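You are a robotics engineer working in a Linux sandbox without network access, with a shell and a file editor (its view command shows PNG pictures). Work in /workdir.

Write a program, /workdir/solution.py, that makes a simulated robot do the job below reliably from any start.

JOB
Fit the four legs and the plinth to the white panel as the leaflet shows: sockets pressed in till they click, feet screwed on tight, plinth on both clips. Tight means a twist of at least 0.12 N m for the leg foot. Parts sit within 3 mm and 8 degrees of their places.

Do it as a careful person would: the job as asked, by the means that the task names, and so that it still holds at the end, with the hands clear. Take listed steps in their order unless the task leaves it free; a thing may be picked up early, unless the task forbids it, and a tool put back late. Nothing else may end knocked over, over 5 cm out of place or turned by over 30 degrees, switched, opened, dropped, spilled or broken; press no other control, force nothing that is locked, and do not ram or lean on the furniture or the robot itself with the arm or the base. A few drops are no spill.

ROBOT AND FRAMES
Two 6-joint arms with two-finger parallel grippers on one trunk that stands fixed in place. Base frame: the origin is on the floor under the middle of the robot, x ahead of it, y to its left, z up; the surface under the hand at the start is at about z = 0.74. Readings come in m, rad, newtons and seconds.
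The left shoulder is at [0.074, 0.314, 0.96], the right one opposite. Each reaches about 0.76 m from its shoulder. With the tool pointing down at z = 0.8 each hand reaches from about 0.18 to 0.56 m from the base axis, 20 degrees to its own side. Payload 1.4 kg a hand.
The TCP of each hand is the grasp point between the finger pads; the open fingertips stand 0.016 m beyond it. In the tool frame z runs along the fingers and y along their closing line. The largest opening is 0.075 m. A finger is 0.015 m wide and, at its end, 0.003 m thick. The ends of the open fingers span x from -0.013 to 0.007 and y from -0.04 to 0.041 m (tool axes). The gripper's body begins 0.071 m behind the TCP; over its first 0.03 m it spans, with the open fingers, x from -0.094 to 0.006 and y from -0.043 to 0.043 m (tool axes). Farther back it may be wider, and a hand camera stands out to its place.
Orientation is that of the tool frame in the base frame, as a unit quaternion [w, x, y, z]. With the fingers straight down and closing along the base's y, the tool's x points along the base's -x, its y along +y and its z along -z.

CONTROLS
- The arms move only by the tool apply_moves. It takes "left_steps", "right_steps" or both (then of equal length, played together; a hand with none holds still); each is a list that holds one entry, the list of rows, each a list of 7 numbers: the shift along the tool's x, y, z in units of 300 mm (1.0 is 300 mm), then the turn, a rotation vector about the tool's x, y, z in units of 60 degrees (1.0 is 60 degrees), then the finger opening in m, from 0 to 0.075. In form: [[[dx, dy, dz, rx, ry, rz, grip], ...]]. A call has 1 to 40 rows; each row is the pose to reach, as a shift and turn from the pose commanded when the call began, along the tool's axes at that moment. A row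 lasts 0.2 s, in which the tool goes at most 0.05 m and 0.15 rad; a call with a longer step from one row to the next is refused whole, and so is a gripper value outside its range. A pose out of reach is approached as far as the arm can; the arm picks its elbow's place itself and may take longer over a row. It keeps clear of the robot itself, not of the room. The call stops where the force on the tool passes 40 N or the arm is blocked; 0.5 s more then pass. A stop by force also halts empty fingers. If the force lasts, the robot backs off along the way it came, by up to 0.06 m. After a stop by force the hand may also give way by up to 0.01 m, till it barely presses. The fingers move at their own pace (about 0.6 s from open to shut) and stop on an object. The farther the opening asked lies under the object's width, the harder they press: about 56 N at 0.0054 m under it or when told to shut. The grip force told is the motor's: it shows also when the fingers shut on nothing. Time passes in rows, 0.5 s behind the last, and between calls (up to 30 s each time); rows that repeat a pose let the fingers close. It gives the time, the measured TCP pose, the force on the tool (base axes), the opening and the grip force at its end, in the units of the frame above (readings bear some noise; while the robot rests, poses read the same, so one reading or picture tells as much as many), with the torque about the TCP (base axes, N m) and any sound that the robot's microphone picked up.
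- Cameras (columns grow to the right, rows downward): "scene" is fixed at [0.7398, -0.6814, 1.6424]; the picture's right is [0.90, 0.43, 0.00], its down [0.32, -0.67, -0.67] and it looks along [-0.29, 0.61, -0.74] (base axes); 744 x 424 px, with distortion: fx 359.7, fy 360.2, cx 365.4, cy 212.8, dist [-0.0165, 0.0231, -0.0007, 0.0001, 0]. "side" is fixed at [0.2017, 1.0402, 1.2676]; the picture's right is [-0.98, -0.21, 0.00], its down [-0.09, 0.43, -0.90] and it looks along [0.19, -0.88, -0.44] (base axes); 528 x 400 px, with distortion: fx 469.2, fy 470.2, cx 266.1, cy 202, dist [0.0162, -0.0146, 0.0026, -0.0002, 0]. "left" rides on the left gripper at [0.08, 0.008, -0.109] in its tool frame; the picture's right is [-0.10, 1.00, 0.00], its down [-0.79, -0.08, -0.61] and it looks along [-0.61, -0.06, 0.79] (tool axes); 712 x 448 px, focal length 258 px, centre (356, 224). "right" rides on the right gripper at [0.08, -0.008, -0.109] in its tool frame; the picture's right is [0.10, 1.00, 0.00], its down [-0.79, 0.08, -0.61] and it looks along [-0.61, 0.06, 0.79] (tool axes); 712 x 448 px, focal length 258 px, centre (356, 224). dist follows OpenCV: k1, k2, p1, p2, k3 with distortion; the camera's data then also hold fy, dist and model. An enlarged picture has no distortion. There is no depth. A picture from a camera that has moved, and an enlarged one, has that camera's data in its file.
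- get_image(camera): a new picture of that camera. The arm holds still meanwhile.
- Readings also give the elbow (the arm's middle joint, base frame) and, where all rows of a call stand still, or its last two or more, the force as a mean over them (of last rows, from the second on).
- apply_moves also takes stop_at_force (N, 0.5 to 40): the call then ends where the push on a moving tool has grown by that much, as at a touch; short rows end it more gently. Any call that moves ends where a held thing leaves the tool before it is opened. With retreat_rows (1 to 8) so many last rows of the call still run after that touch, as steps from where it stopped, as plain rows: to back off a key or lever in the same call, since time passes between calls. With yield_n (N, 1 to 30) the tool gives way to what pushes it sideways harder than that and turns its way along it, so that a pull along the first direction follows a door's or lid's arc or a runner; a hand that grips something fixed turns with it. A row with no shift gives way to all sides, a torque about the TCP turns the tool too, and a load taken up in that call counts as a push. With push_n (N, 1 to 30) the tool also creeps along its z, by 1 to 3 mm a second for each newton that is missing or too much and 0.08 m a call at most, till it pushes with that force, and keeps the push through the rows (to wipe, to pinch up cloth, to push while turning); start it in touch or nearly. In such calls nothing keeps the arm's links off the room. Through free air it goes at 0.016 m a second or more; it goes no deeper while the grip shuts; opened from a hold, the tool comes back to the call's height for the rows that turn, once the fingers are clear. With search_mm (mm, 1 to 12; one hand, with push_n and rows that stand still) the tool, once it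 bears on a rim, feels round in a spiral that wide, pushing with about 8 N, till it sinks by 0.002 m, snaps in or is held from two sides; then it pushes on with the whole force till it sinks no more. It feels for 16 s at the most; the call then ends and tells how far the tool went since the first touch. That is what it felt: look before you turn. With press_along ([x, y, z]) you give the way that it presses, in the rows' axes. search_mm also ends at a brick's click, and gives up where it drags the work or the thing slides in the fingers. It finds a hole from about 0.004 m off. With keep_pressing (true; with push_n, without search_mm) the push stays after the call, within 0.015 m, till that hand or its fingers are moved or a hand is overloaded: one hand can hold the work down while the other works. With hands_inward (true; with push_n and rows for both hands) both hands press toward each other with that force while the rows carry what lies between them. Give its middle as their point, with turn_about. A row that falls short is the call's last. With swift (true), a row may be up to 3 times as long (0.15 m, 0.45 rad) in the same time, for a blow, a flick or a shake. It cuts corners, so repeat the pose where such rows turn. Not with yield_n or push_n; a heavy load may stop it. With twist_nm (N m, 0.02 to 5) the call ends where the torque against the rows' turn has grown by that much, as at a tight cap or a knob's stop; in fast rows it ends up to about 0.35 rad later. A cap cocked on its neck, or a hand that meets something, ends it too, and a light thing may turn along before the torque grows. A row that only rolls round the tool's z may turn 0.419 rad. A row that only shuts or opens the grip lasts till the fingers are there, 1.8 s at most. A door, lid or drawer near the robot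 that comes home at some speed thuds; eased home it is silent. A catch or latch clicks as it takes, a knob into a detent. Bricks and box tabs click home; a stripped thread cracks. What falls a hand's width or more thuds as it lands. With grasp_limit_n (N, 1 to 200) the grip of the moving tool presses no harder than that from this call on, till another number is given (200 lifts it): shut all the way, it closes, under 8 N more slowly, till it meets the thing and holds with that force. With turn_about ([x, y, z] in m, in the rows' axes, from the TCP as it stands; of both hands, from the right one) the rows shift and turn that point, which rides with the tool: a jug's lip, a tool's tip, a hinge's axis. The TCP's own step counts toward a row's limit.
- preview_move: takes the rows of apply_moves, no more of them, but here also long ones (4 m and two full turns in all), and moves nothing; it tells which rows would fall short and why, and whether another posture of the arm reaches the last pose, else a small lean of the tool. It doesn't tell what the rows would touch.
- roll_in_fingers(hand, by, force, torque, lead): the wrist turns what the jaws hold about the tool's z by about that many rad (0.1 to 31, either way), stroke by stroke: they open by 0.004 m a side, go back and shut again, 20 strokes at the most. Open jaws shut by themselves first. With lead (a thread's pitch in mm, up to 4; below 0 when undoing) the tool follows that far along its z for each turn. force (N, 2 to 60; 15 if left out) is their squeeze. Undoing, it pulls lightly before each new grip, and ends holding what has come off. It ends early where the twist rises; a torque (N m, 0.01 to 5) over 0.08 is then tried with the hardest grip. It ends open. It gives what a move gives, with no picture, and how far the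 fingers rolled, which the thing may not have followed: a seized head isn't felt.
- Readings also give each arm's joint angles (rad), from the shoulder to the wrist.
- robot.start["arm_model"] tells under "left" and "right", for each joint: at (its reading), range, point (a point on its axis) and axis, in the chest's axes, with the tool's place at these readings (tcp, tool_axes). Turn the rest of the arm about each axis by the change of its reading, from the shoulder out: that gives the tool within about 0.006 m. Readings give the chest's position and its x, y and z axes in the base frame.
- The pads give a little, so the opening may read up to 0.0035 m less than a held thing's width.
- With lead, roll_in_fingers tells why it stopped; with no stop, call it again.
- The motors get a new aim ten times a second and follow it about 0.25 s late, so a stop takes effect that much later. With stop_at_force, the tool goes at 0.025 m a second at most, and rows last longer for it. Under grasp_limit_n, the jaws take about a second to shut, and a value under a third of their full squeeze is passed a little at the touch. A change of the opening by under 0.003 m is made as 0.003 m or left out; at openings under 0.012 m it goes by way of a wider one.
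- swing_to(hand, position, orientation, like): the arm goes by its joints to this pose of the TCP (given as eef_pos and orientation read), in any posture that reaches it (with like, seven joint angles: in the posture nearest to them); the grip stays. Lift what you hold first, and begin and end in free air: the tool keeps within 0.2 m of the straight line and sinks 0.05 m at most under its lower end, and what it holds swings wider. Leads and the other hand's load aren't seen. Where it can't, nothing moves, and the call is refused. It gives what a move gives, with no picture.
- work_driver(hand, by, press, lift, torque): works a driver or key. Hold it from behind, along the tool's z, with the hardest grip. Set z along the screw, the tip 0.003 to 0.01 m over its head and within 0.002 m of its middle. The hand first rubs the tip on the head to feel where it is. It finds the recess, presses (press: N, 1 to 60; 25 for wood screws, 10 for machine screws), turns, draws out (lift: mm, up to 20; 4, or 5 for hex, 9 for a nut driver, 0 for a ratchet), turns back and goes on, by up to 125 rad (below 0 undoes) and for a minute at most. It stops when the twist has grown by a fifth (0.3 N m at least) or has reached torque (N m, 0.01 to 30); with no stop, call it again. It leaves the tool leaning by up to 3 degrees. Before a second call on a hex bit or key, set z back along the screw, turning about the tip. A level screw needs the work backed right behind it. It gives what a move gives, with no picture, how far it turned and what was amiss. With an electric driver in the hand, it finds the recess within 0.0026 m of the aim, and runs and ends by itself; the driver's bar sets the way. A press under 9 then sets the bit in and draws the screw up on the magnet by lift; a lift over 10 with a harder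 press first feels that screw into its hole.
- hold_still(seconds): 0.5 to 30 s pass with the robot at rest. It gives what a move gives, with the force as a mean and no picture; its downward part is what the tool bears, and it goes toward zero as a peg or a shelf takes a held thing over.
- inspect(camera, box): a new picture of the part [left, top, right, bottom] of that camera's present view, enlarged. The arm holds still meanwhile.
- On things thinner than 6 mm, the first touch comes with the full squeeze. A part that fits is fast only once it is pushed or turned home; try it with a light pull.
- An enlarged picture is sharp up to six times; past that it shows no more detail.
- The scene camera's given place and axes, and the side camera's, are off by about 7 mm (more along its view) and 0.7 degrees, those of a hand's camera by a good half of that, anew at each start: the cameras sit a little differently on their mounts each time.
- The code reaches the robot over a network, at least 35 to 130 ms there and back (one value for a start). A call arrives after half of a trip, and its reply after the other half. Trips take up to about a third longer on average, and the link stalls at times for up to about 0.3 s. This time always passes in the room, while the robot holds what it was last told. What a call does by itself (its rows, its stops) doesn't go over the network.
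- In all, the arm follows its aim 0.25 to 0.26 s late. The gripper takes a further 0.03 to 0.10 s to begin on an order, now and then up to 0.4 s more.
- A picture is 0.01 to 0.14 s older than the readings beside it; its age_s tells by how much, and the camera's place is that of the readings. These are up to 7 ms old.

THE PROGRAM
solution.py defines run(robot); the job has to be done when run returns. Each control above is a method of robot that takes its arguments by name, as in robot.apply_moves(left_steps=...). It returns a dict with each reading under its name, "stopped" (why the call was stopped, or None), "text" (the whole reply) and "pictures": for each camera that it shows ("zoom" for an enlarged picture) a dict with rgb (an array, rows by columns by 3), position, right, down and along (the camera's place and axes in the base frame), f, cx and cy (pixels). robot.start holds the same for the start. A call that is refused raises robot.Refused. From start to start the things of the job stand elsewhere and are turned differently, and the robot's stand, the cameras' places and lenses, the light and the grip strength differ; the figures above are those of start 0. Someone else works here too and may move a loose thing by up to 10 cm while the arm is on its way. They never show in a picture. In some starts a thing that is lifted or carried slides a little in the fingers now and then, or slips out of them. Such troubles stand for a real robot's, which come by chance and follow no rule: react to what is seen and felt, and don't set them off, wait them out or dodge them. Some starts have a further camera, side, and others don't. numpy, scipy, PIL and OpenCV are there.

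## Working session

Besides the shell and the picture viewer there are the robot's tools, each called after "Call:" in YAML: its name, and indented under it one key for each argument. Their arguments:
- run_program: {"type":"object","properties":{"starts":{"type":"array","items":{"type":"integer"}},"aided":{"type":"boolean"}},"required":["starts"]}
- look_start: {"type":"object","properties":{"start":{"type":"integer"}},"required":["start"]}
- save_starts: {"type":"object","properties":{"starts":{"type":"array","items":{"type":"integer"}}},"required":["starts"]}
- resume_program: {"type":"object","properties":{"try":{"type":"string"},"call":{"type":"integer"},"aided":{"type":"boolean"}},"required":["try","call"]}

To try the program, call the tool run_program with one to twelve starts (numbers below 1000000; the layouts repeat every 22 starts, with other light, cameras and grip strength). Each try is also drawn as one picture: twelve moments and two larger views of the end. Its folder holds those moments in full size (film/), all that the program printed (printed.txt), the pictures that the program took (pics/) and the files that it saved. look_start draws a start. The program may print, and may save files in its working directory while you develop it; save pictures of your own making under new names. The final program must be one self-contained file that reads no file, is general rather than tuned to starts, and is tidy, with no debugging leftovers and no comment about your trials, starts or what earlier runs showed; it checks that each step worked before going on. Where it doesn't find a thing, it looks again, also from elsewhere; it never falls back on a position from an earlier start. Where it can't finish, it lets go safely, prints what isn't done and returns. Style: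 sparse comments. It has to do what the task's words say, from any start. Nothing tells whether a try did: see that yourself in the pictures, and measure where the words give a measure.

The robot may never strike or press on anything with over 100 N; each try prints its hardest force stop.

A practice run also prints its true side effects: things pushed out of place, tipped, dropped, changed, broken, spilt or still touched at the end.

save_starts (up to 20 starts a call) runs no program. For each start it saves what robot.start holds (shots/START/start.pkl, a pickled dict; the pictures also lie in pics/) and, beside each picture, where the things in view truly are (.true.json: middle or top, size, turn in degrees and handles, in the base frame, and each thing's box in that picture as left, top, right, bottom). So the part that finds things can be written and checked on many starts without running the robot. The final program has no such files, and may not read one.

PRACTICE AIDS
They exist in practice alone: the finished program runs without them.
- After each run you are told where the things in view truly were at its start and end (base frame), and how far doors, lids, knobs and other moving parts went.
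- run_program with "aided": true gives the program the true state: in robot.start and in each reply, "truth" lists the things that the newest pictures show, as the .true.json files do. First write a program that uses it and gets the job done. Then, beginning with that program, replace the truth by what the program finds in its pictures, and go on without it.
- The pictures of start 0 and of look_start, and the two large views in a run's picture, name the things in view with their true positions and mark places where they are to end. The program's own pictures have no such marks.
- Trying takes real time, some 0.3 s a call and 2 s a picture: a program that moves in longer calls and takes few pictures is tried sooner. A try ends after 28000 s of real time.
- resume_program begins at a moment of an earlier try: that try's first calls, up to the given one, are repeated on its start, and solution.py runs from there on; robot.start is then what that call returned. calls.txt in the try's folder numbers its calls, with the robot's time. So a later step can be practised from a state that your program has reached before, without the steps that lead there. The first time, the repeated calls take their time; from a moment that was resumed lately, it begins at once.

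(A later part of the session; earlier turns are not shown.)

```bash
cd /workdir; cat dev/p2_shapes.py dev/p5_room.py; cat dev/ld.py; cat dev/t1.py; cat dev/t8.py; cat dev/t9.py; cat dev/e14.py
```

```text
# ---------------------------------------------------------------- shapes

BLACK, GREY, IVORY = np.array([80.0, 79, 84]), np.array([118.0, 118, 124]), np.array([235.0, 226, 196])
WHITE, BLUE, GREEN = np.array([240.0, 238, 232]), np.array([65.0, 95, 170]), np.array([175.0, 195, 165])
WOOD, HOLE = np.array([165.0, 140, 102]), np.array([85.0, 65, 45])


class Round:
    """A cylinder or sleeve on the z axis; sizes in mm."""

    def __init__(self, low, high, outer, colour, inner=0.0, at=(0, 0), shade=0.55):
        self.low, self.high, self.outer, self.inner = (v * MM for v in (low, high, outer, inner))
        self.colour, self.side, self.at = colour, colour * shade, np.r_[at, 0] * MM

    def lifted(self, by):
        solid = copy.copy(self)
        solid.low, solid.high = self.low + by, self.high + by
        return solid

    def hit(self, o, d):
        """Distance along each ray from o, the surface's normal, and how much light gets there."""
        o = o - self.at
        a, b = (d[:, :2] ** 2).sum(1) + 1e-12, d[:, :2] @ o[:2]

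        def span(r):
            root = b * b - a * (o[:2] @ o[:2] - r * r)
            root = np.sqrt(np.where(root > 0, root, np.nan))
            return (-b - root) / a, (-b + root) / a

        t0, t1 = (self.low - o[2]) / (d[:, 2] + 1e-12), (self.high - o[2]) / (d[:, 2] + 1e-12)
        near, far = span(self.outer)
        cap = np.minimum(t0, t1)
        t, out = np.maximum(near, cap), np.minimum(far, np.maximum(t0, t1))
        wall, bore = near > cap, np.zeros(len(d), bool)
        if self.inner:
            near, far = span(self.inner)
            bore = (near < t) & (far > t)
            t = np.where(bore, far, t)
        t = np.where((t < out) & (t > 0), t, np.inf)
        radial = unit((o + np.minimum(t, 9)[:, None] * d) * [1, 1, 0]) * np.where(bore, -1, 1)[:, None]
        return t, np.where((wall | bore)[:, None], radial, -np.sign(d[:, 2:]) * Z), np.where(bore, 0.7, 1.0)

    def edges(self, eye, step):
        points, tangents = [], []
        heights = (self.high, self.low) if self.high - self.low > MM else (self.high,)
        for r in filter(None, (self.outer, self.inner)):
            c = ring(int(np.clip(2 * np.pi * r / step, 14, 90)))
            points += [c * r + Z * z for z in heights]
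            tangents += [np.cross(Z, c)] * len(heights)
        eye = (eye - self.at) * [1, 1, 0]
        if norm(eye) > self.outer and self.high - self.low > 2 * step:
            z = np.arange(self.low + step, self.high - step / 2, step)[:, None]
            for sign in (1, -1):
                points.append(turn(Z * sign * np.arccos(self.outer / norm(eye))) @ unit(eye) * self.outer + z * Z)
                tangents.append(Z + 0 * z)
        return np.vstack(points) + self.at, np.vstack(tangents)

    def distance(self, p):
        r = np.hypot(p[..., 0] - self.at[0], p[..., 1] - self.at[1]) - self.outer
        h = np.maximum(self.low - p[..., 2], p[..., 2] - self.high)
        return np.hypot(np.maximum(r, 0), np.maximum(h, 0)) + np.minimum(np.maximum(r, h), 0)

    @functools.cache
    def skin(self, step):
        heights = np.linspace(self.low, self.high, int((self.high - self.low) / step) + 2)
        return np.vstack([ring(14) * self.outer + Z * z for z in heights]) + self.at


class Block:
    """The convex hull of some corners; sizes in mm."""

    def __init__(self, corners, colour, side=None):
        self.corners = np.array(corners, float) * MM
        self.colour, self.side = colour, colour * 0.6 if side is None else side
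        self.planes = np.unique(ConvexHull(self.corners).equations.round(7) + 0.0, axis=0)
        on = abs(self.corners @ self.planes[:, :3].T + self.planes[:, 3]) < 1e-6
        self.lines = [(self.corners[i], self.corners[j]) for i, j in itertools.combinations(range(len(on)), 2)
                      if (on[i] & on[j]).sum() > 1]
        self.known = {}

    def hit(self, o, d):
        rate = d @ self.planes[:, :3].T + 1e-12
        t = -(self.planes[:, :3] @ o + self.planes[:, 3]) / rate
        entry = np.where(rate < 0, t, -np.inf)
        near, far = entry.max(1), np.where(rate > 0, t, np.inf).min(1)
        return np.where((near < far) & (near > 0), near, np.inf), self.planes[entry.argmax(1), :3], np.ones(len(d))

    def edges(self, eye, step):
        if step not in self.known:
            points, tangents = [np.zeros((0, 3))], [np.zeros((0, 3))]
            for a, b in self.lines:
                n = min(int(norm(b - a) / step + 0.5), 50)
                points.append(a + (np.arange(n)[:, None] + 1) / (n + 1) * (b - a))
                tangents.append(np.tile(unit(b - a), (n, 1)))
            self.known[step] = np.vstack(points), np.vstack(tangents)
        return self.known[step]

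    def distance(self, p):
        return (p @ self.planes[:, :3].T + self.planes[:, 3]).max(-1)

    def skin(self, step):
        return np.vstack([self.corners, self.edges(None, step)[0]])


def box(x, y, z, colour=BLACK, side=None):
    return Block(list(itertools.product(x, y, z)), colour, side)


class Body:
    """A rigid thing: its kind, its solids and its pose."""

    def __init__(self, kind, T, solids=None):
        self.kind, self.T, self.solids = kind, T, solids or SHAPES[kind]
        self.fitted, self.found = False, 1.0
        self.points = np.vstack([s.skin(10 * MM) for s in self.solids])
        self.centre = (self.points.min(0) + self.points.max(0)) / 2
        self.radius = norm(self.points - self.centre).max()

    @property
    def middle(self):
        return apply(self.T, self.centre)

    def distance(self, points):
        local = apply(inv(self.T), points)
        return np.min([s.distance(local) for s in self.solids], 0)


HOLES = [(65, -100), (65, 100), (-95, -100), (-95, 100)]
FAR, NEAR = HOLES[:2], HOLES[2:]
PEG, SOCKET_FLOOR, SOCKET_TOP, TUBE_TOP, CLIP_TOP, STEM, FOOT_TOP = 11, 15, 41, 126, 16, 24, 44
SLOT_HEIGHT, PLINTH_TOP = 40, 145

SHAPES = {
    "panel": [box((-135, 135), (-150, 150), (-18, 0), WHITE, WOOD * 0.9),
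              box((123, 133), (-148, 148), (0, 0.02), BLUE)] + [Round(0, 0.02, 7.7, HOLE, at=at) for at in HOLES],
    "socket": [Round(0, PEG, 7, BLACK), Round(PEG, SOCKET_FLOOR, 27.9, BLACK),
               Round(SOCKET_FLOOR, SOCKET_TOP, 21.45, BLACK, 18.4)],
    "tube": [Round(0, 84, 16.9, BLACK * 0.58, shade=0.95), Round(84, 124, 16.9, BLACK * 0.58, 11.65, shade=0.95),
             Round(124, TUBE_TOP, 15.9, BLACK, 11.65)],
    "clip": [Round(0, CLIP_TOP, 21, IVORY, 18.5), box((20, 31.5), (-4, 4), (0, CLIP_TOP), IVORY),
             Block([(x, s * y, z) for x in (31.5, 34.5) for s in (1, -1)
                    for y, z in ((5, 0), (10, 5), (10, 11), (5, 16))], IVORY)],
    "foot": [Round(0.7, STEM, 10.1, BLACK), Round(STEM, 31.3, 15, BLACK), Round(31.3, 42.3, 25.9, GREY * 0.58, shade=0.95),
             Round(42.3, FOOT_TOP, 24.5, GREY)],
    "plinth": [box((0, 16), (-150, 150), (0, PLINTH_TOP), GREEN)] + [
        box(x, (c + s * y0, c + s * y1), (SLOT_HEIGHT - h, SLOT_HEIGHT + h))
        for c in (100, -100) for s in (1, -1)
        for x, y0, y1, h in (((-7.8, -5.2), 5.6, 14.2, 17.7), ((-5.2, 0), 11.5, 14.2, 17.7),
                             ((-1.3, 0), 14.2, 25.8, 9.8))],
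    "block": [box((-77, 77), (-77, 77), (0, 18), WOOD)],
    "high block": [box((-77, 77), (-77, 77), (0, 24), WOOD)],
    "rest": [box((-31, 47), (-62, 62), (-8, 28), WOOD)],
    "leaflet": [Block([(x, y, z) for y in (-215, 215) for x, z in ((0, 0), (164, 265), (200, 0))], WHITE, WHITE * 0.7)],
    "link": [Round(-40, 40, 42, BLACK)],
}


def fingers(width, grow=0.0):
    """The two fingers in the tool frame, each in a lower and an upper piece."""
    sections = ((16, -6, 3), (-25, -32, 11), (-48, -55, 20), (-58, -93, 25), (-71, -93, 25))
    return [Block([(x, s * y, z + (grow if z > 0 else 0)) for z, back, thick in piece
                   for x in (7 + grow, back - grow) for y in (width / 2 / MM - grow, width / 2 / MM + thick + grow)],
                  BLACK * 0.7) for s in (1, -1) for piece in (sections[:3], sections[2:])]


HOUSING = [box((-94, 7), (-46, 46), (-101, -68)), Round(-200, -101, 31, BLACK, at=(-44, 0))]
CAMERA_ARM = [box((72, 104), (-20, 20), (-135, -103)), box((-15, 72), (-12, 12), (-124, -113))]



# ---------------------------------------------------------------- keeping clear

FIXTURES = [Body("robot", pose(), [box((-100, 159), (-424, 424), (700, 909))]),
            *(Body("robot", pose(), [Round(880, 1030, 62, BLACK, at=(60, y))]) for y in (300, -300)),
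            Body("wall", pose(), [box((850, 1000), (-900, 900), (700, 1500))])]
UNSEEN = Body("unseen", pose(), [box((200, 800), (-750, 750), (740, 900))])
PALM = [(x * MM, y * MM, -68 * MM) for x in range(-77, 0, 17) for y in range(-30, 31, 20)]
HAND_POINTS = np.vstack([solid.skin(16 * MM) for solid in HOUSING + CAMERA_ARM] + [PALM])
FINGER_POINTS = np.vstack([solid.skin(9 * MM) for solid in fingers(0.002)[::2]])


def arm_cloud(arm, q, width):
    """Points and their radii that cover the hand and the links behind it, for joint angles q (n, 6)."""
    T, places, axes = arm.frames(q)
    hand = np.vstack([FINGER_POINTS, HAND_POINTS]) @ T[:, :3, :3].transpose(0, 2, 1) + T[:, None, :3, 3]
    hand[:, :len(FINGER_POINTS)] += np.sign(FINGER_POINTS[:, 1:2]) * (T[:, :3, 1] * np.c_[width / 2 - MM])[:, None]
    motor = places[:, 4] + 0.045 * axes[:, 4]
    links = [places[:, 4], motor, (motor + places[:, 3]) / 2]
    links += [places[:, 3] + t * (places[:, 2] - places[:, 3]) for t in (0, 0.15, 0.3, 0.5, 0.75, 1)]
    radii = np.r_[np.zeros(hand.shape[1]), np.full(len(links), 0.042)]
    return np.concatenate([hand, np.stack(links, 1)], 1), radii


def clearance(points, radii, bodies, enough=0.04, table=True):
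    """For each set of points (n, m, 3), the least distance to the table and the bodies."""
    radii, flat = np.broadcast_to(radii, points.shape[:2]).ravel(), points.reshape(-1, 3)
    columns, least = flat.T.copy(), np.minimum(flat[:, 2] - TABLE * table - radii, enough)
    for body in bodies:
        corners = apply(body.T, body.points)
        low, high = corners.min(0) - enough, corners.max(0) + enough
        near = np.flatnonzero((columns[1] + radii > low[1]) & (columns[1] - radii < high[1]))
        for k in (2, 0):
            near = near[(columns[k, near] + radii[near] > low[k]) & (columns[k, near] - radii[near] < high[k])]
        if len(near):
            least[near] = np.minimum(least[near], body.distance(flat[near]) - radii[near])
    return least.reshape(points.shape[:2]).min(1)


def carried(arm, q, part, hold):
    T = arm.truly(q) @ hold
    return part.points @ T[:, :3, :3].transpose(0, 2, 1) + T[:, None, :3, 3]


def as_obstacle(arm, q, width):
    points, radii = arm_cloud(arm, q[None], width)
    links = [Body("link", pose(p)) for p in points[0][radii > 0]]
    return links + [Body("hand", arm.truly(q), fingers(width) + HOUSING + CAMERA_ARM)]


def climb(arm, q, room):
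    """Small steps from the joint angles q toward height and room."""
    path, steps = [q], unit(np.random.default_rng(0).normal(size=(70, 6))) * [0.025, 0.025, 0.04, 0.06, 0.06, 0.08]
    while len(path) < 22:
        near = path[-1] + steps
        near = near[(slack(near) > min(slack(path[-1]), 0.02)) & (arm.bend(near) > min(arm.bend(path[-1]), 0.4))]
        free = room(near)
        worth = arm.truly(near)[:, 2, 3] + 0.025 * np.log(np.clip(free, 0, 0.03) + 0.003) + 10 * np.minimum(free, 0)
        path.append(near[worth.argmax()])
    return path[::3]


def route(arm, goal, bodies):
    """A way to the joint angles that keeps clear of the bodies, rising from the shoulder where need be."""

    def room(q):
        free = clearance(*arm_cloud(arm, q, arm.width), bodies)
        if arm.held:
            free = np.minimum(free, clearance(carried(arm, q, arm.held, arm.hold), 0.0, bodies))
        return free

    def raised(q, by):
        return np.maximum(q - by * np.array([0, 1, -0.25 * (by > 0.5), 0, 0, 0]), np.minimum(LOW, q))

    def paths():
        yield from arches([arm.q], [goal])
        if best[0] < -0.008:
            out, into = climb(arm, arm.q, room), climb(arm, goal, room)[::-1]
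            for ends in ((out, [goal]), ([arm.q], into), (out, into)):
                yield from arches(*ends)

    def arches(out, into):
        for up, down in sorted(itertools.product((0, 0.12, 0.25, 0.45, 0.7), repeat=2), key=sum):
            yield [*out, raised(out[-1], up), raised(into[0], down), *into]

    ends = np.array([arm.q, goal])
    tight, spots = room(ends), arm.truly(ends)[:, :3, 3]
    best = (-np.inf,)
    for path in paths():
        q = np.vstack([np.linspace(a, b, int(abs(b - a).max() / 0.05) + 2) for a, b in zip(path, path[1:])])
        away = norm(arm.truly(q)[:, None, :3, 3] - spots)
        wanted = np.minimum(0.03, (np.minimum(tight, 0.03) - 0.003 + 0.15 * away).min(1))
        free = room(q)
        best = max(best, ((free - wanted).min(), path[1:], free.min()), key=lambda way: way[0])
        if best[0] >= 0:
            break
    log("route %.4f %.4f" % (best[0], best[2]), len(best[1])) if best[0] < -0.005 or len(best[1]) > 3 else 0
    if best[0] < -0.015 and best[2] < min(tight.min() - 0.002, 0.006):
        raise Trouble(f"the {arm.side} arm finds no free way")
    return best[1]


def viewpoint(arm, target, heading, tilt, distance, aside=0.0):
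    """Joint angles from which the camera sees the target, clear of the fingers."""
    R = pointing(heading, tilt)
    ray = arm.mount[:3, :3] @ unit(np.array([aside, -0.42, 1]))
    return arm.joints(pose(target - R @ (arm.mount[:3, 3] + ray * distance), R))


def bearing(arm, point):
    return np.arctan2(point[1] - arm.base[1], point[0] - arm.base[0])


def lookout(arm, target, aside, tilt, distance, bodies):
    """The viewpoint nearest to the one asked for that the arm can take with room to spare."""
    for more, farther in sorted(itertools.product(range(0, 50, 5), (0, 0.03, 0.06, 0.1, -0.04)),
                                key=lambda change: change[0] + 400 * abs(change[1])):
        q = viewpoint(arm, target, bearing(arm, target) + aside * DEG, (tilt + more) * DEG, distance + farther)
        if slack(q) > 0.06 and arm.bend(q) > 0.3 and clearance(*arm_cloud(arm, q[None], arm.width), bodies)[0] > 0.025:
            return q
    return None
exec(open('/workdir/dev/tools.py').read())
def log(*a): print(*a)
def show(*a,**k): pass
class U(pickle.Unpickler):
    def persistent_load(s,i): return None if i[0]=='robot' else globals()[i[1]]
def state(run,n): return U(open(f'/workdir/runs/{run}/state_{n}.pkl','rb')).load()
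def seen(path):
    v,b,o,extra=U(open('/workdir/runs/'+path,'rb')).load()
    v.rgb=cv2.imdecode(v.rgb,1);v.grain=View(dict(rgb=v.rgb,f=1,cx=0,cy=0),v.T).grain;return v,[Body(*x) for x in b],[Body(*x) for x in o],extra
def run_views(run,B,lo=0,hi=10**9):
    out=[]
    for f in sorted(glob.glob(f'/workdir/runs/{run}/pics/*.png'),key=lambda f:int(f.split('/')[-1].split('_')[0])):
        n=int(f.split('/')[-1].split('_')[0]);side=f[:-4].split('_')[-1]
        if side not in('left','right') or not lo<=n<=hi: continue
        j=json.load(open(f[:-4]+'.json'));j['rgb']=np.ascontiguousarray(cv2.imread(f)[:,:,::-1])
        arm=B.arms[side=='right'];T=nudged(camera_pose(j),arm.skew)@inv(arm.mount);arm.arrive(joints_for(arm.base,T),T,2,.2);arm.width=0.075
        v=View(j,arm.T@arm.true_mount(),arm.own_bodies(arm.T));v.n=n;v.width=0.075;out.append(v)
    return out
def first_state(run):
    n=min(int(f.split('_')[-1][:-4]) for f in glob.glob(f'/workdir/runs/{run}/state_*.pkl'));return state(run,n)[0]
def convert(B):
    """old state -> new model"""
    if len(B.arms[0].errors)==17: return B
    P=Body('panel',B.table.copy())
    for a in B.arms:
        a.sightings=[(q-PLAY*w,s,r) for q,w,s,r in a.sightings];a.errors=np.zeros(17);a.urge=a.way.copy();a.calibrate(P,a is B.arms[0])
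    change=P.T@inv(B.table)
    for b in {id(b):b for b in B.things+[B.panel]}.values(): b.T=change@b.T
    B.table=P.T;return B
exec(open('ld.py').read())
B=state('056_start12',365)[0]
part=B.loose('clip')[0];print(part.T, B.panel.T)
for b in B.things: print(b.kind,b.fitted,b.middle.round(3))
tools,widths=grasps('clip')
for tag,bodies in (('all',B.bodies(part)+FIXTURES),('none',FIXTURES),('nofit',[b for b in B.bodies(part) if not b.fitted]+FIXTURES),('noleaf',[b for b in B.bodies(part) if b.kind!='leaflet']+FIXTURES)):
  for arm in B.arms:
    for rises in ((0.035,),()):
      r=ratings(arm,B.grounded(part)@tools,widths,bodies,rises)
      print(tag,arm.side,rises,np.isfinite(r).sum(),r.max())
for arm in B.arms:
    T=(B.grounded(part)@tools)[:,0]
    q=arm.joints(T);ok=np.isfinite(q).all(1)&(T[:,2,2]<-0.3)
    for k in np.flatnonzero(ok): print(arm.side,k,'tilt %.0f'%(np.arccos(-T[k,2,2])/DEG),'slack %.2f bend %.2f'%(slack(q[k]),arm.bend(q[k])), 'w',widths[k])
exec(open('ld.py').read())
n=[int(l.split()[2]) for l in open('/workdir/runs/056_start39/log.txt') if l.startswith('== checkpoint') and 'fault' in l][5]
B=state('056_start39',n)[0];print(n,B.panel.T[:3,3])
tools,widths=grasps('clip')
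for hole in FAR:
  clip=B.legs[hole]['clip'];home=B.home('clip',hole)
  for off in range(-180,180,20):
    clip.T=nudged(home,w=Z*off*DEG);a=B.options('clip',clip.T,(),clip);row=[]
    for step in (10,20,30,45,60):
        b=B.options('clip',nudged(clip.T,w=-Z*np.sign(off+.1)*step*DEG),(),clip);row.append(np.minimum(a,b).max())
    side,k,_=np.unravel_index(a.argmax(),a.shape);T=clip.T@tools[k,0]
    print(hole,off,np.isfinite(a).sum((1,2)),'%.2f'%a.max(),np.round(row,1),side,'tilt %.0f'%(np.arccos(-T[2,2])/DEG),'x up' if T[2,0]>0 else 'x down')
exec(open('ld.py').read())
B=state('056_start31',1548)[0];print(B.table[:3,3],gap(B.table,B.panel.T),[a.errors[6:9] for a in B.arms])
pl,start=B.plinth_starts();print(start.round(1))
for yaw in (-18,-12,-6,0,6,12,18):
  print('yaw',yaw)
  for dx in (-40,-30,-20):
    row=[]
    for dy in (-25,-12,0,12,25):
        t=time.time();w=B.plinth_ways(nudged(B.table,np.array([dx,dy,0])*MM,Z*yaw*DEG));row.append('L%5.1f R%5.1f k%2d'%(*w.max(1),w[1].argmax()))
    print('  ',dx,' | '.join(row))
print(time.time()-t)
STEPS=[s for s in STEPS if s[1]!='foot']
_bodies=Bench.bodies
def run2(robot): work(Job(robot))
```

```bash
cd /workdir; cat dev/p3_vision.py; cat dev/p1_math.py
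```

```text
# ---------------------------------------------------------------- pictures and model fitting

class View:
    """A picture, its camera's pose, and the bodies of the robot that hide a part of it."""

    def __init__(self, picture, T, hidden=()):
        self.rgb, self.T, self.hidden = np.asarray(picture["rgb"]), T, list(hidden)
        self.f, self.centre = picture["f"], np.array([picture["cx"], picture["cy"]]) - PIXEL_ORIGIN
        self.size = np.array(self.rgb.shape[1::-1])
        rows = cv2.blur(np.float32(self.rgb), (1, 3))[::5]
        self.grain = np.median(norm(rows[:, 3:] - rows[:, :-3])) + 0.1

    @property
    def eye(self):
        return self.T[:3, 3]

    def covered(self, bodies):
        """The pixels in which the bodies lie."""
        mask = np.zeros(self.rgb.shape[:2], np.uint8)
        for body in bodies:
            for solid in body.solids:
                pixels, depth = self.project(apply(body.T, solid.skin(10 * MM)))
                if (depth > 0.01).sum() > 2:
                    cv2.fillConvexPoly(mask, cv2.convexHull(np.int32(8 * pixels[depth > 0.01])), 1, shift=3)
        return mask

    def uncovered(self, bodies=()):
        return 1 - cv2.dilate(self.covered(self.hidden + list(bodies)), np.ones((5, 5), np.uint8))

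    def from_above(self, image, grid):
        """The image's values on a level grid of points; zero where the picture doesn't show them."""
        corner = np.array([grid[0, 1] - grid[0, 0], grid[1, 0] - grid[0, 0], grid[0, 0] - self.eye])
        lens = np.array([[self.f, 0, self.centre[0]], [0, self.f, self.centre[1]], [0, 0, 1]])
        values = cv2.warpPerspective(image, lens @ (corner @ self.T[:3, :3]).T, grid.shape[1::-1],
                                     flags=cv2.INTER_NEAREST | cv2.WARP_INVERSE_MAP)
        x, y, z = grid[:, :1, 0] - self.eye[0], grid[:1, :, 1] - self.eye[1], grid[0, 0, 2] - self.eye[2]
        ahead = x * self.T[0, 2] + y * self.T[1, 2] + z * self.T[2, 2]
        values[(ahead < 0.03) | (x * x + y * y + z * z > 0.65 ** 2)] = 0
        return values

    def project(self, points):
        p = (np.asarray(points) - self.eye) @ self.T[:3, :3]
        return self.centre + self.f * p[..., :2] / np.maximum(p[..., 2:], 1e-3), p[..., 2]

    def rays(self, pixels):
        return unit(np.c_[(pixels - self.centre) / self.f, np.ones(len(pixels))]) @ self.T[:3, :3].T

    def inside(self, pixels, border=1):
        return ((pixels >= border) & (pixels < self.size - 1 - border)).all(-1)

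    def shows(self, points, others=()):
        """Which points lie in the picture with nothing in front of them."""
        pixels, depth = self.project(points)
        front = trace(self.eye, unit(points - self.eye), self.hidden + list(others))[0]
        return self.inside(pixels) & (depth > 0.02) & (front > norm(points - self.eye))


PIXEL_ORIGIN = 0.5
# Colour steps that may show either way round: for a dark part, and for a light one in the shade of the hand.
FAINT, SHADED = 0.8, 1.3


def trace(eye, rays, bodies):
    """For each ray the distance to the first body, that body's number and its expected colour."""
    depth, owner, colour = np.full(len(rays), np.inf), np.full(len(rays), -1), np.tile(WOOD, (len(rays), 1))
    for k, body in enumerate(bodies):
        to = body.middle - eye
        near = np.flatnonzero((to @ to - np.maximum(rays @ to, 0) ** 2) < body.radius ** 2 * 1.1)
        if not len(near):
            continue
        R = body.T[:3, :3]
        o, d = (eye - body.T[:3, 3]) @ R, rays[near] @ R
        for solid in body.solids:
            t, normal, light = solid.hit(o, d)
            first = t < depth[near]
            if first.any():
                up = np.clip(normal[first] @ R[2], -0.2, 1)[:, None]
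                i = near[first]
                depth[i], owner[i] = t[first], k
                colour[i] = (solid.side + up * (solid.colour - solid.side)) * light[first, None]
    return depth, owner, colour


def expected_edges(body, view, others, step, bold, vague=0.0):
    """The body's edge points that should show: places, pixels, normals, colour steps, and which lie on its outline.

    Steps smaller than vague are not trusted: they are given as zero, which stands for any step.
    """
    local_eye = apply(inv(body.T), view.eye)
    points, tangents = (np.vstack(v) for v in zip(*(s.edges(local_eye, step) for s in body.solids)))
    points, tangents = apply(body.T, points), tangents @ body.T[:3, :3].T
    pixels, depth = view.project(points)
    keep = view.inside(pixels, 4) & (depth > 0.03)
    points, tangents, pixels, depth = points[keep], tangents[keep], pixels[keep], depth[keep]
    normals = unit(view.project(points + 1e-5 * tangents)[0] - pixels)[:, ::-1] * [1, -1]
    aside = normals * (0.12 * MM * view.f / depth)[:, None]
    bodies = [body] + list(others) + view.hidden
    far, owner, colour = trace(view.eye, view.rays(np.vstack([pixels - aside, pixels + aside])), bodies)
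    far, owner, colour = far.reshape(2, -1), owner.reshape(2, -1), colour.reshape(2, -1, 3)
    behind = far - norm(points - view.eye)
    change = np.log(colour[1] + 10) - np.log(colour[0] + 10)
    faint = (norm(change) < vague) & ((norm(change) > 0.3) | (behind.max(0) > 0.008))
    change[faint] = 0
    keep = (owner == 0).any(0) & (behind > -MM).any(0) & (owner <= len(others)).all(0)
    keep = np.flatnonzero(keep & (faint | (norm(change) > (0.8 if bold else 0.3))))
    cell = 0.5 * step * view.f / norm(body.middle - view.eye)
    keep = keep[np.unique(np.floor(pixels[keep] / cell) @ [1, 1e4], return_index=True)[1]]
    return points[keep], pixels[keep], normals[keep], change[keep], owner[:, keep].any(0)


def find_edges(view, pixels, normals, change, reach):
    """How far along its normal each expected edge lies in the picture, and how plain it is there."""
    pitch = max(0.5, reach / 20)
    s = np.arange(-int(reach / pitch) - 5, int(reach / pitch) + 6) * pitch
    along = normals[:, ::-1] * [1, -1]
    profile = 0
    for side in (-1.0, 0.0, 1.0):
        at = ((pixels + side * along)[:, None] + s[:, None] * normals[:, None]).astype(np.float32)
        profile = profile + cv2.remap(view.rgb, at, None, cv2.INTER_LINEAR, borderMode=cv2.BORDER_REPLICATE) / 3.0
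    level, faint = np.log(profile + 10), ~change.any(1, keepdims=True)
    steps = level[:, 6:] - level[:, :-6]
    rise = np.where(faint, norm(steps), (steps * unit(change)[:, None]).sum(2)) / np.where(faint, 0.7, norm(change)[:, None])
    peak = (rise[:, 1:-1] >= rise[:, :-2]) & (rise[:, 1:-1] >= rise[:, 2:])
    real = np.clip(norm(profile[:, 7:-1] - profile[:, 1:-7]) / view.grain - 2.2, 0, 1)
    merit = np.minimum(rise[:, 1:-1], 0.5) * peak * real * (1 - 0.5 * (s[4:-4] / s[-4]) ** 2)
    best, rows = merit.argmax(1), np.arange(len(pixels))
    level = (profile * unit(np.where(faint, steps[rows, best + 1], change))[:, None]).sum(2)
    slope = (level[:, 2:] - level[:, :-2])[rows[:, None], best[:, None] + np.arange(7)]
    weight = np.maximum(slope - 0.5 * slope.max(1, keepdims=True), 0) + 1e-9
    offset = s[best + 4] + (weight * np.arange(-3, 4)).sum(1) / weight.sum(1) * pitch
    return offset, merit[rows, best]


def refine(body, views, doubt, others=(), reaches=(6, 3, 1.5, 1), play=0.01, step=2.5 * MM, vague=0.0):
    """Fits the body's pose to its edges in the views, each of which may be off by about play (mm).

    doubt is the spread of the pose that the body has now (mm and degrees, world axes) or its 6 x 6 information.
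    Returns the share of the expected edges that were found in place, their number and the fit's information.
    """
    prior, views, n = body.T.copy(), [copy.copy(view) for view in views], 2 * len(views)
    if np.ndim(doubt) == 1:
        doubt = np.diag((np.array(doubt) * np.repeat([MM, DEG], 3)) ** -2.0)
    doubt = block_diag(doubt, np.eye(n) / (play * MM) ** 2)
    found, count, information, slid = 0.0, 0, np.zeros((6, 6)), np.zeros(n)
    sizes = [view.f / norm(body.middle - view.eye) for view in views]
    for reach in reaches:
        rows = []
        for k, view in enumerate(views):
            points, pixels, normals, change, _ = expected_edges(body, view, others, step, reach > 4, vague)
            if len(points):
                p = (points - view.eye) @ view.T[:3, :3]
                scale = view.f / p[:, 2]
                miss, merit = find_edges(view, pixels, normals, change, max(2.0, reach * MM * np.median(scale)))
                across = np.c_[normals, -(normals * p[:, :2]).sum(1) / p[:, 2]] * scale[:, None] @ view.T[:3, :3].T
                J = np.c_[across, np.cross(points - body.T[:3, 3], across), normals * sizes[k] @ np.eye(2, n, 2 * k)]
                rows.append((J, miss, merit > 0.1, scale, (norm(change) > 0.8) | ~change.any(1)))
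        if not rows:
            continue
        J, miss, plain, scale, strong = (np.concatenate(v) for v in zip(*rows))
        noise = 0.3 + 0.12 * MM * scale
        d, pull = np.zeros(6 + n), doubt @ np.r_[gap(body.T, prior), -slid]
        for soft in (1.0, 0.7, 0.45, 0.3, 0.2, 0.2):
            width = np.maximum(noise * 1.5, soft * reach * MM * scale)
            weight = plain / (1 + ((miss - J @ d) / width) ** 2) ** 2 / (noise + width / 3) ** 2 / 4
            information = J.T @ (J * weight[:, None])
            d = np.linalg.solve(information + doubt, J.T @ (weight * miss) + pull)
        body.T, slid = nudged(body.T, d[:3], d[3:6]), slid + d[6:]
        for view, size, shift in zip(views, sizes, d[6:].reshape(-1, 2)):
            view.centre = view.centre + size * shift
        agree = plain & (abs(miss - J @ d) < 2.2 * noise)
        count, weight = int(agree.sum()), np.where(strong, 1, 0.15)
        found = agree @ weight / weight.sum()
    return found, count, information[:6, :6]


def support(body, view, others, vague):
    """How well the picture bears out the body's edges; an outline that is missing counts most against it."""
    points, pixels, normals, change, outline = expected_edges(body, view, others, 1.5 * MM, False, vague)
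    if not len(points):
        return 0.0
    scale = view.f / view.project(points)[1]
    miss, merit = find_edges(view, pixels, normals, change, max(2.0, 0.5 * MM * np.median(scale)))
    hit = np.minimum(merit / 0.4, 1) * np.clip(2 - abs(miss) / (0.45 + 0.18 * MM * scale), 0, 1)
    return (hit - (1 - hit) * np.where(outline, 2, 0.3)).sum()


def hinged(body, frame, spreads):
    """Information on the body's pose from spreads (mm, degrees) along and about a frame's axes."""
    lever = block_diag(frame[:3, :3].T, frame[:3, :3].T)
    lever[:3, 3:] = frame[:3, :3].T @ np.cross(frame[:3, 3] - body.T[:3, 3], np.eye(3))
    return lever.T @ np.diag((np.array(spreads) * np.repeat([MM, DEG], 3)) ** -2.0) @ lever
"""Fits four legs and a plinth to the panel: sockets, tubes, clips, feet, plinth."""
import collections
import contextlib
import copy
import functools
import itertools

import cv2
import numpy as np
from scipy import ndimage
from scipy.linalg import block_diag
from scipy.optimize import least_squares
from scipy.spatial import ConvexHull
from scipy.spatial.transform import Rotation

MM = 0.001
DEG = np.pi / 180
TABLE = 0.74
X, Y, Z = np.eye(3)


class Trouble(Exception):
    """A step did not work; it may be tried again."""


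class Refusal(Trouble):
    """The robot did not accept a call."""


class Lost(Trouble):
    """A part is not where it was thought to be."""


class Slipped(Lost):
    """The held part has left the fingers."""


# ---------------------------------------------------------------- poses

def norm(v):
    return np.linalg.norm(v, axis=-1)


def unit(v):
    return v / np.maximum(norm(v), 1e-12)[..., None]


def turn(w):
    return cv2.Rodrigues(np.asarray(w, float))[0]


def turn_of(R):
    return Rotation.from_matrix(R[..., :3, :3]).as_rotvec()


def pose(p=(0, 0, 0), R=None):
    T = np.eye(4)
    T[:3, 3] = p
    if R is not None:
        T[:3, :3] = R
    return T


def inv(T):
    return pose(-T[:3, :3].T @ T[:3, 3], T[:3, :3].T)


def apply(T, points):
    return np.asarray(points, float) @ T[:3, :3].T + T[:3, 3]


def nudged(T, shift=(0, 0, 0), w=(0, 0, 0)):
    """T shifted and turned about its own origin, along the world's axes."""
    return pose(T[:3, 3] + shift, turn(w) @ T[:3, :3])


def gap(A, B):
    """The shift and turn that take A to B."""
    return np.r_[B[:3, 3] - A[:3, 3], turn_of(B[:3, :3] @ A[:3, :3].T)]


def between(A, B, t):
    d = gap(A, B) * t
    return nudged(A, d[:3], d[3:])


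def onto(a, b):
    """The shortest turn that takes direction a to b."""
    c = np.cross(a, b)
    return (unit(c) if norm(c) > 1e-9 else X) * np.arctan2(norm(c), a @ b)


def lean(T):
    return np.arccos(np.clip(T[2, 2], -1, 1))


def wrap(angle):
    return (angle + np.pi) % (2 * np.pi) - np.pi


def ring(n):
    t = np.arange(n) * 2 * np.pi / n
    return np.c_[np.cos(t), np.sin(t), np.zeros(n)]


# ---------------------------------------------------------------- arm kinematics

DOWN = np.diag([-1.0, 1.0, -1.0])
LINKS = np.array([[0, 0, 0], [0.02, 0, 0], [0, 0, 0.264], [0.245, 0, 0.06], [0, 0, -0.074], [0, 0, 0]])
AXES = [2, 1, 1, 1, 0, 2]
TCP = np.array([0.044, 0, 0.1663])
LOW = np.array([-2.0, -1.1, -1.17, -2.9, -1.4, -1.95])
HIGH = np.array([2.0, 1.9, 1.36, -0.15, 1.4, 1.95])
STIFFNESS = np.array([80.0, 80, 80, 10, 10, 10])
# The elbow's angle when it is straight, and how the joints turn as it folds.
STRAIGHT, FOLDING = -np.arctan2(LINKS[3, 0], LINKS[3, 2]), np.array([0, -0.49, 1, -0.51, 0, 0])


def pointing(heading, tilt=0.0):
    """Tool axes with the fingers down, then tilted up toward the heading."""
    return turn(Z * heading) @ turn(-Y * tilt) @ DOWN


def chain(base, q):
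    """Tool poses, joint places and joint axes for joint angles q (..., 6)."""
    q = np.asarray(q, float)
    R = np.broadcast_to(np.eye(3), q.shape[:-1] + (3, 3)).copy()
    p = base
    places, axes = [], []
    for i, k in enumerate(AXES):
        p = p + R @ LINKS[i]
        places.append(p)
        axes.append(R[..., k].copy())
        c, s = np.cos(q[..., i, None]), np.sin(q[..., i, None])
        a, b = R[..., (k + 1) % 3].copy(), R[..., (k + 2) % 3].copy()
        R[..., (k + 1) % 3], R[..., (k + 2) % 3] = c * a + s * b, c * b - s * a
    T = np.zeros(q.shape[:-1] + (4, 4))
    T[..., :3, :3] = R @ DOWN
    T[..., :3, 3] = p + T[..., :3, :3] @ TCP
    T[..., 3, 3] = 1
    return T, np.stack(places, -2), np.stack(axes, -2)


def joints_for(base, T):
    """Joint angles for tool poses T (..., 4, 4); NaN out of reach."""
    R = T[..., :3, :3]
    w = T[..., :3, 3] - R @ TCP - base
    yaw = np.arctan2(w[..., 1], w[..., 0])
    c, s = np.cos(yaw)[..., None], np.sin(yaw)[..., None]
    M = R @ DOWN
    m0, m1 = c * M[..., 0, :] + s * M[..., 1, :], c * M[..., 1, :] - s * M[..., 0, :]
    pitch = np.arctan2(m0[..., 2], M[..., 2, 2])
    r = np.hypot(w[..., 0], w[..., 1]) - LINKS[1, 0] - LINKS[4, 2] * np.sin(pitch)
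    h = w[..., 2] - LINKS[4, 2] * np.cos(pitch)
    upper, fore = norm(LINKS[2:4])
    cos = (r * r + h * h - upper ** 2 - fore ** 2) / (2 * upper * fore)
    bend = np.arccos(np.where(abs(cos) <= 1, cos, np.nan))
    shoulder = np.arctan2(r, h) - np.arctan2(fore * np.sin(bend), upper + fore * cos)
    elbow = bend + STRAIGHT
    return np.stack([yaw, shoulder, elbow, pitch - shoulder - elbow,
                     np.arcsin(np.clip(-m1[..., 2], -1, 1)), np.arctan2(m1[..., 0], m1[..., 1])], -1)


def slack(q):
    """How far the joints stay from their ends; below zero where q can't be had."""
    return np.nan_to_num(np.minimum(q - LOW, HIGH - q), nan=-9.0).min(-1)


def jacobian(T, places, axes):
    """How T shifts and turns (rows) with each joint (columns)."""
    return np.concatenate([np.cross(axes, T[..., None, :3, 3] - places), axes], -1).swapaxes(-1, -2)


def own_weight(T, places, axes):
    """Rough torque of the arm's own weight on each joint."""
    middles = [(places[..., i, :] + places[..., i + 1, :]) / 2 for i in (1, 2, 3, 4)]
    middles.append(places[..., 5, :] + 0.07 * T[..., :3, 2])
    torque = np.zeros(places.shape[:-1])
    for i, (weight, middle) in enumerate(zip((14.4, 9.6, 4.6, 3.9, 5.9), middles), 2):
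        arm = middle[..., None, :] - places[..., :i, :]
        torque[..., :i] += weight * (arm[..., 0] * axes[..., :i, 1] - arm[..., 1] * axes[..., :i, 0])
    return torque
```

```bash
cd /workdir; cat runs/05[3-6]_start*/log.txt | grep -o "heard[^|]*" | sed 's/[0-9.]\+/N/g' | sort | uniq -c | sort -rn | head; dev/L 056_start39 | grep -v "anchor\|^  \[v\|correct\|swing_to\|checkpoint\|trim" | grep -n "#####" | head -8; dev/L 056_start39 | grep -v "anchor\|^  \[v\|correct\|swing_to\|checkpoint\|trim" | sed -n 1,140p | grep -n "press\|snap\|pull\|hold\|#####\|relook\|blocked" | cut -c1-170
```

```text
     50 heard: snap
      2 heard: snap 
3:##### fit_socket (65, -100) t72 t128
32:##### fit_socket (65, -100) t248 t284
40:##### fit_socket (65, -100) t352 t386
48:##### fit_socket (65, -100) t458 t495
62:##### fit_socket (65, 100) t535 t495
89:##### fit_socket (65, 100) t627 t664
99:##### fit_socket (-95, -100) t696 t664
117:##### fit_socket (-95, 100) t734 t664
3:##### fit_socket (65, -100) t72 t128
5:relook socket 0.81 176 [  1.4  -1.4  -1.6   0.8 -16.9   0.4]
8:hold 0.89/197 0.89/197 [-2.3 -1.   0.1  3.3  6.9 -7.5]
9:hold 0.82/161 0.90/182 [-2.8  1.2  0.2 24.1 50.8  0.4]
17:  press 4 [-1.   0.2  7.3] [-6.1  3.7  4.8]
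18:  press 9 [-1.3  0.1  5.3] [ 0.8 -0.6 11.8]
19:  press 14 [-1.6  0.3  3.4] [ 2.3 -2.4 16.9]
20:  press 18 [-3.5  1.1  1.1] [-3.2  1.9 19.8]
21:  press 21 [-5.2  2.2 -1.5] [-5.7  2.3 23.8]
22:  press 24 [-6.6  2.6 -5.4] [ 0.8 -0.3 28.5]
23:  #147 t181 apply_moves  stopped in row 3 (left hand): the arm was blocked; the commanded pose is now the measured one
24:  press 26 [-1.  -0.7  6.8] [-7.1  4.8  4.7]
25:relook socket 0.47 104 [-3.   4.  -0.1 -2.  -1.7 -0. ]
32:##### fit_socket (65, -100) t248 t284
33:relook socket 0.38 83 [ 1.9 -1.6  0.1 -0.   0.2 -0. ]
40:##### fit_socket (65, -100) t352 t386
41:relook socket 0.41 89 [ 1.   3.4  0.3 -1.2  0.2 -0. ]
48:##### fit_socket (65, -100) t458 t495
49:relook socket 0.35 76 [-0.4 -4.3  3.5 -0.8 -1.   0. ]
52:  press 4 [-1.3 -1.3  0.5] [-9.2  6.9  4.9]
53:  press 9 [-1.6 -2.1 -1.3] [ 8.3 -5.1 11.2]
54:  press 14 [-2.5 -1.2 -5. ] [-5.3  4.  16.1]
55:  press 18 [-3.1 -0.8 -8. ] [ 2.  -2.  20.2]
56:  press 21 [-4.4  0.1 -9.9] [-0.5  0.2 23.2]
57:  press 24 [ -4.5   0.2 -11.6] [ 1.2 -1.3 27.3]
58:  #408 t527 apply_moves  stopped in row 3 (left hand): the arm was blocked; the commanded pose is now the measured one
59:  press 26 [-0.9 -1.  -2.3] [-5.3  2.5  1.7]
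60:  pull [ 1.1463 -0.5174  3.9396]
61:relook socket 0.62 134 [-1.4  1.   3.1 -0.9 -6.1 -0. ]
62:##### fit_socket (65, 100) t535 t495
64:relook socket 0.77 165 [-0.7  0.1  0.7 -0.7 -9.9  0. ]
67:hold 0.52/66 0.86/154 [ 4.9 -0.4 -2.9  0.2 70.8 -1. ]
68:hold 0.79/160 0.84/172 [ 0.3 -0.3 -1.6  6.5 13.6 -3.7]
72:  press 4 [-1.6  0.4  1.5] [-8.4  0.7  4.3]
73:  press 9 [-1.9  0.5 -0.7] [-0.3  0.8 11.3]
74:  press 14 [-2.4  0.6 -2. ] [-5.1  0.8 15.8]
75:  press 18 [-2.3  0.9 -3.5] [ 1.6  0.6 20.8]
76:  press 21 [-4.5  1.4 -5.4] [-0.8 -0.7 23.7]
77:  press 24 [-5.3  1.6 -7. ] [-0.5  0.4 26.7]
78:  press 26 [-5.9  1.7 -9.6] [ 3.9 -0.1 29. ]
79:  press 28 [ -7.9   1.8 -12.5] [-4.6  0.  30.7]
80:  #443 t567 apply_moves  stopped in row 3 (left hand): the arm was blocked; the commanded pose is now the measured one
81:  press 30 [-1.2  0.4  0.6] [-3.2 -0.2  5.1]
82:relook socket 0.38 79 [ 4.  -3.5 -0.  -0.4 -2.1 -0. ]
89:##### fit_socket (65, 100) t627 t664
90:relook socket 0.49 101 [ 1.  -0.8  1.4 -0.4  0.9  0. ]
93:  press 4 [-0.3  0.1 -1. ] [6.5 0.1 7.1]
94:  press 9 [-0.4 -0.2 -2.4] [ 3.8  1.5 13.4]
95:  press 14 [-0.4  0.2 -4.5] [ 0.3  0.5 16.8]
96:  #538 t690 apply_moves  heard: snap
97:  press 18 [-0.5  0.5 -8.3] [ 0.2  0.2 19.8]
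98:relook socket 0.62 129 [-0.9  0.3  0.5 -6.9 -7.3 -0.1]
99:##### fit_socket (-95, -100) t696 t664
101:relook socket 0.76 157 [-0.7  0.4  0.1 -1.1 -9.2 -0. ]
104:hold 0.84/174 0.84/174 [ 2.4 -0.3  1.   0.3  7.8 -1. ]
105:hold 0.79/156 0.83/180 [-0.  -0.2 -0.4  0.5  2.6  2.9]
110:  press 4 [-1.2  0.3  4. ] [-6.9  4.4  2.6]
111:  press 9 [-0.7 -0.2  0.7] [ 1.6 -2.8 11.2]
112:  press 14 [-1.  -0.6 -1.5] [ 3.8 -1.8 16.9]
113:  press 18 [-1.1 -0.6 -3.3] [ 1.3 -1.1 20.3]
114:  #570 t728 apply_moves  heard: snap
115:  press 21 [-1.4 -1.  -7.3] [ 3.8 -2.9 21.8]
116:relook socket 0.71 148 [-0.3  0.9 -0.4  4.5  3.3  0. ]
117:##### fit_socket (-95, 100) t734 t664
119:relook socket 0.70 124 [ 0.6 -0.  -0.4  4.4 -5.8  2. ]
122:hold 0.71/126 0.81/165 [ 1.6 -0.   1.2  3.9 -2.7  1.3]
123:hold 0.85/189 0.85/189 [-0.4 -0.2 -0.1  0.2  1.3 -1.2]
130:  press 4 [ 1.  -0.4  5.2] [-5.7  2.2  4. ]
131:  press 9 [ 2.4 -0.9  3.2] [-2.1 -0.2 11.4]
132:  press 14 [ 3.1 -1.2  0.9] [-2.9  0.8 16.1]
133:  press 18 [ 3.1 -1.3 -0.5] [ 0.1  0.2 20.2]
134:  #600 t764 apply_moves  heard: snap
135:  press 21 [ 3.2 -1.4 -4.2] [-0.9  0.8 22.8]
136:relook socket 0.69 129 [-1.  -0.2  0.7  1.   0.  -0. ]
137:##### fit_tube (65, -100) t770 t664
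139:relook tube 0.86 155 [-2.3 -1.  -1.3 -7.2 21.8 -0.2]
```

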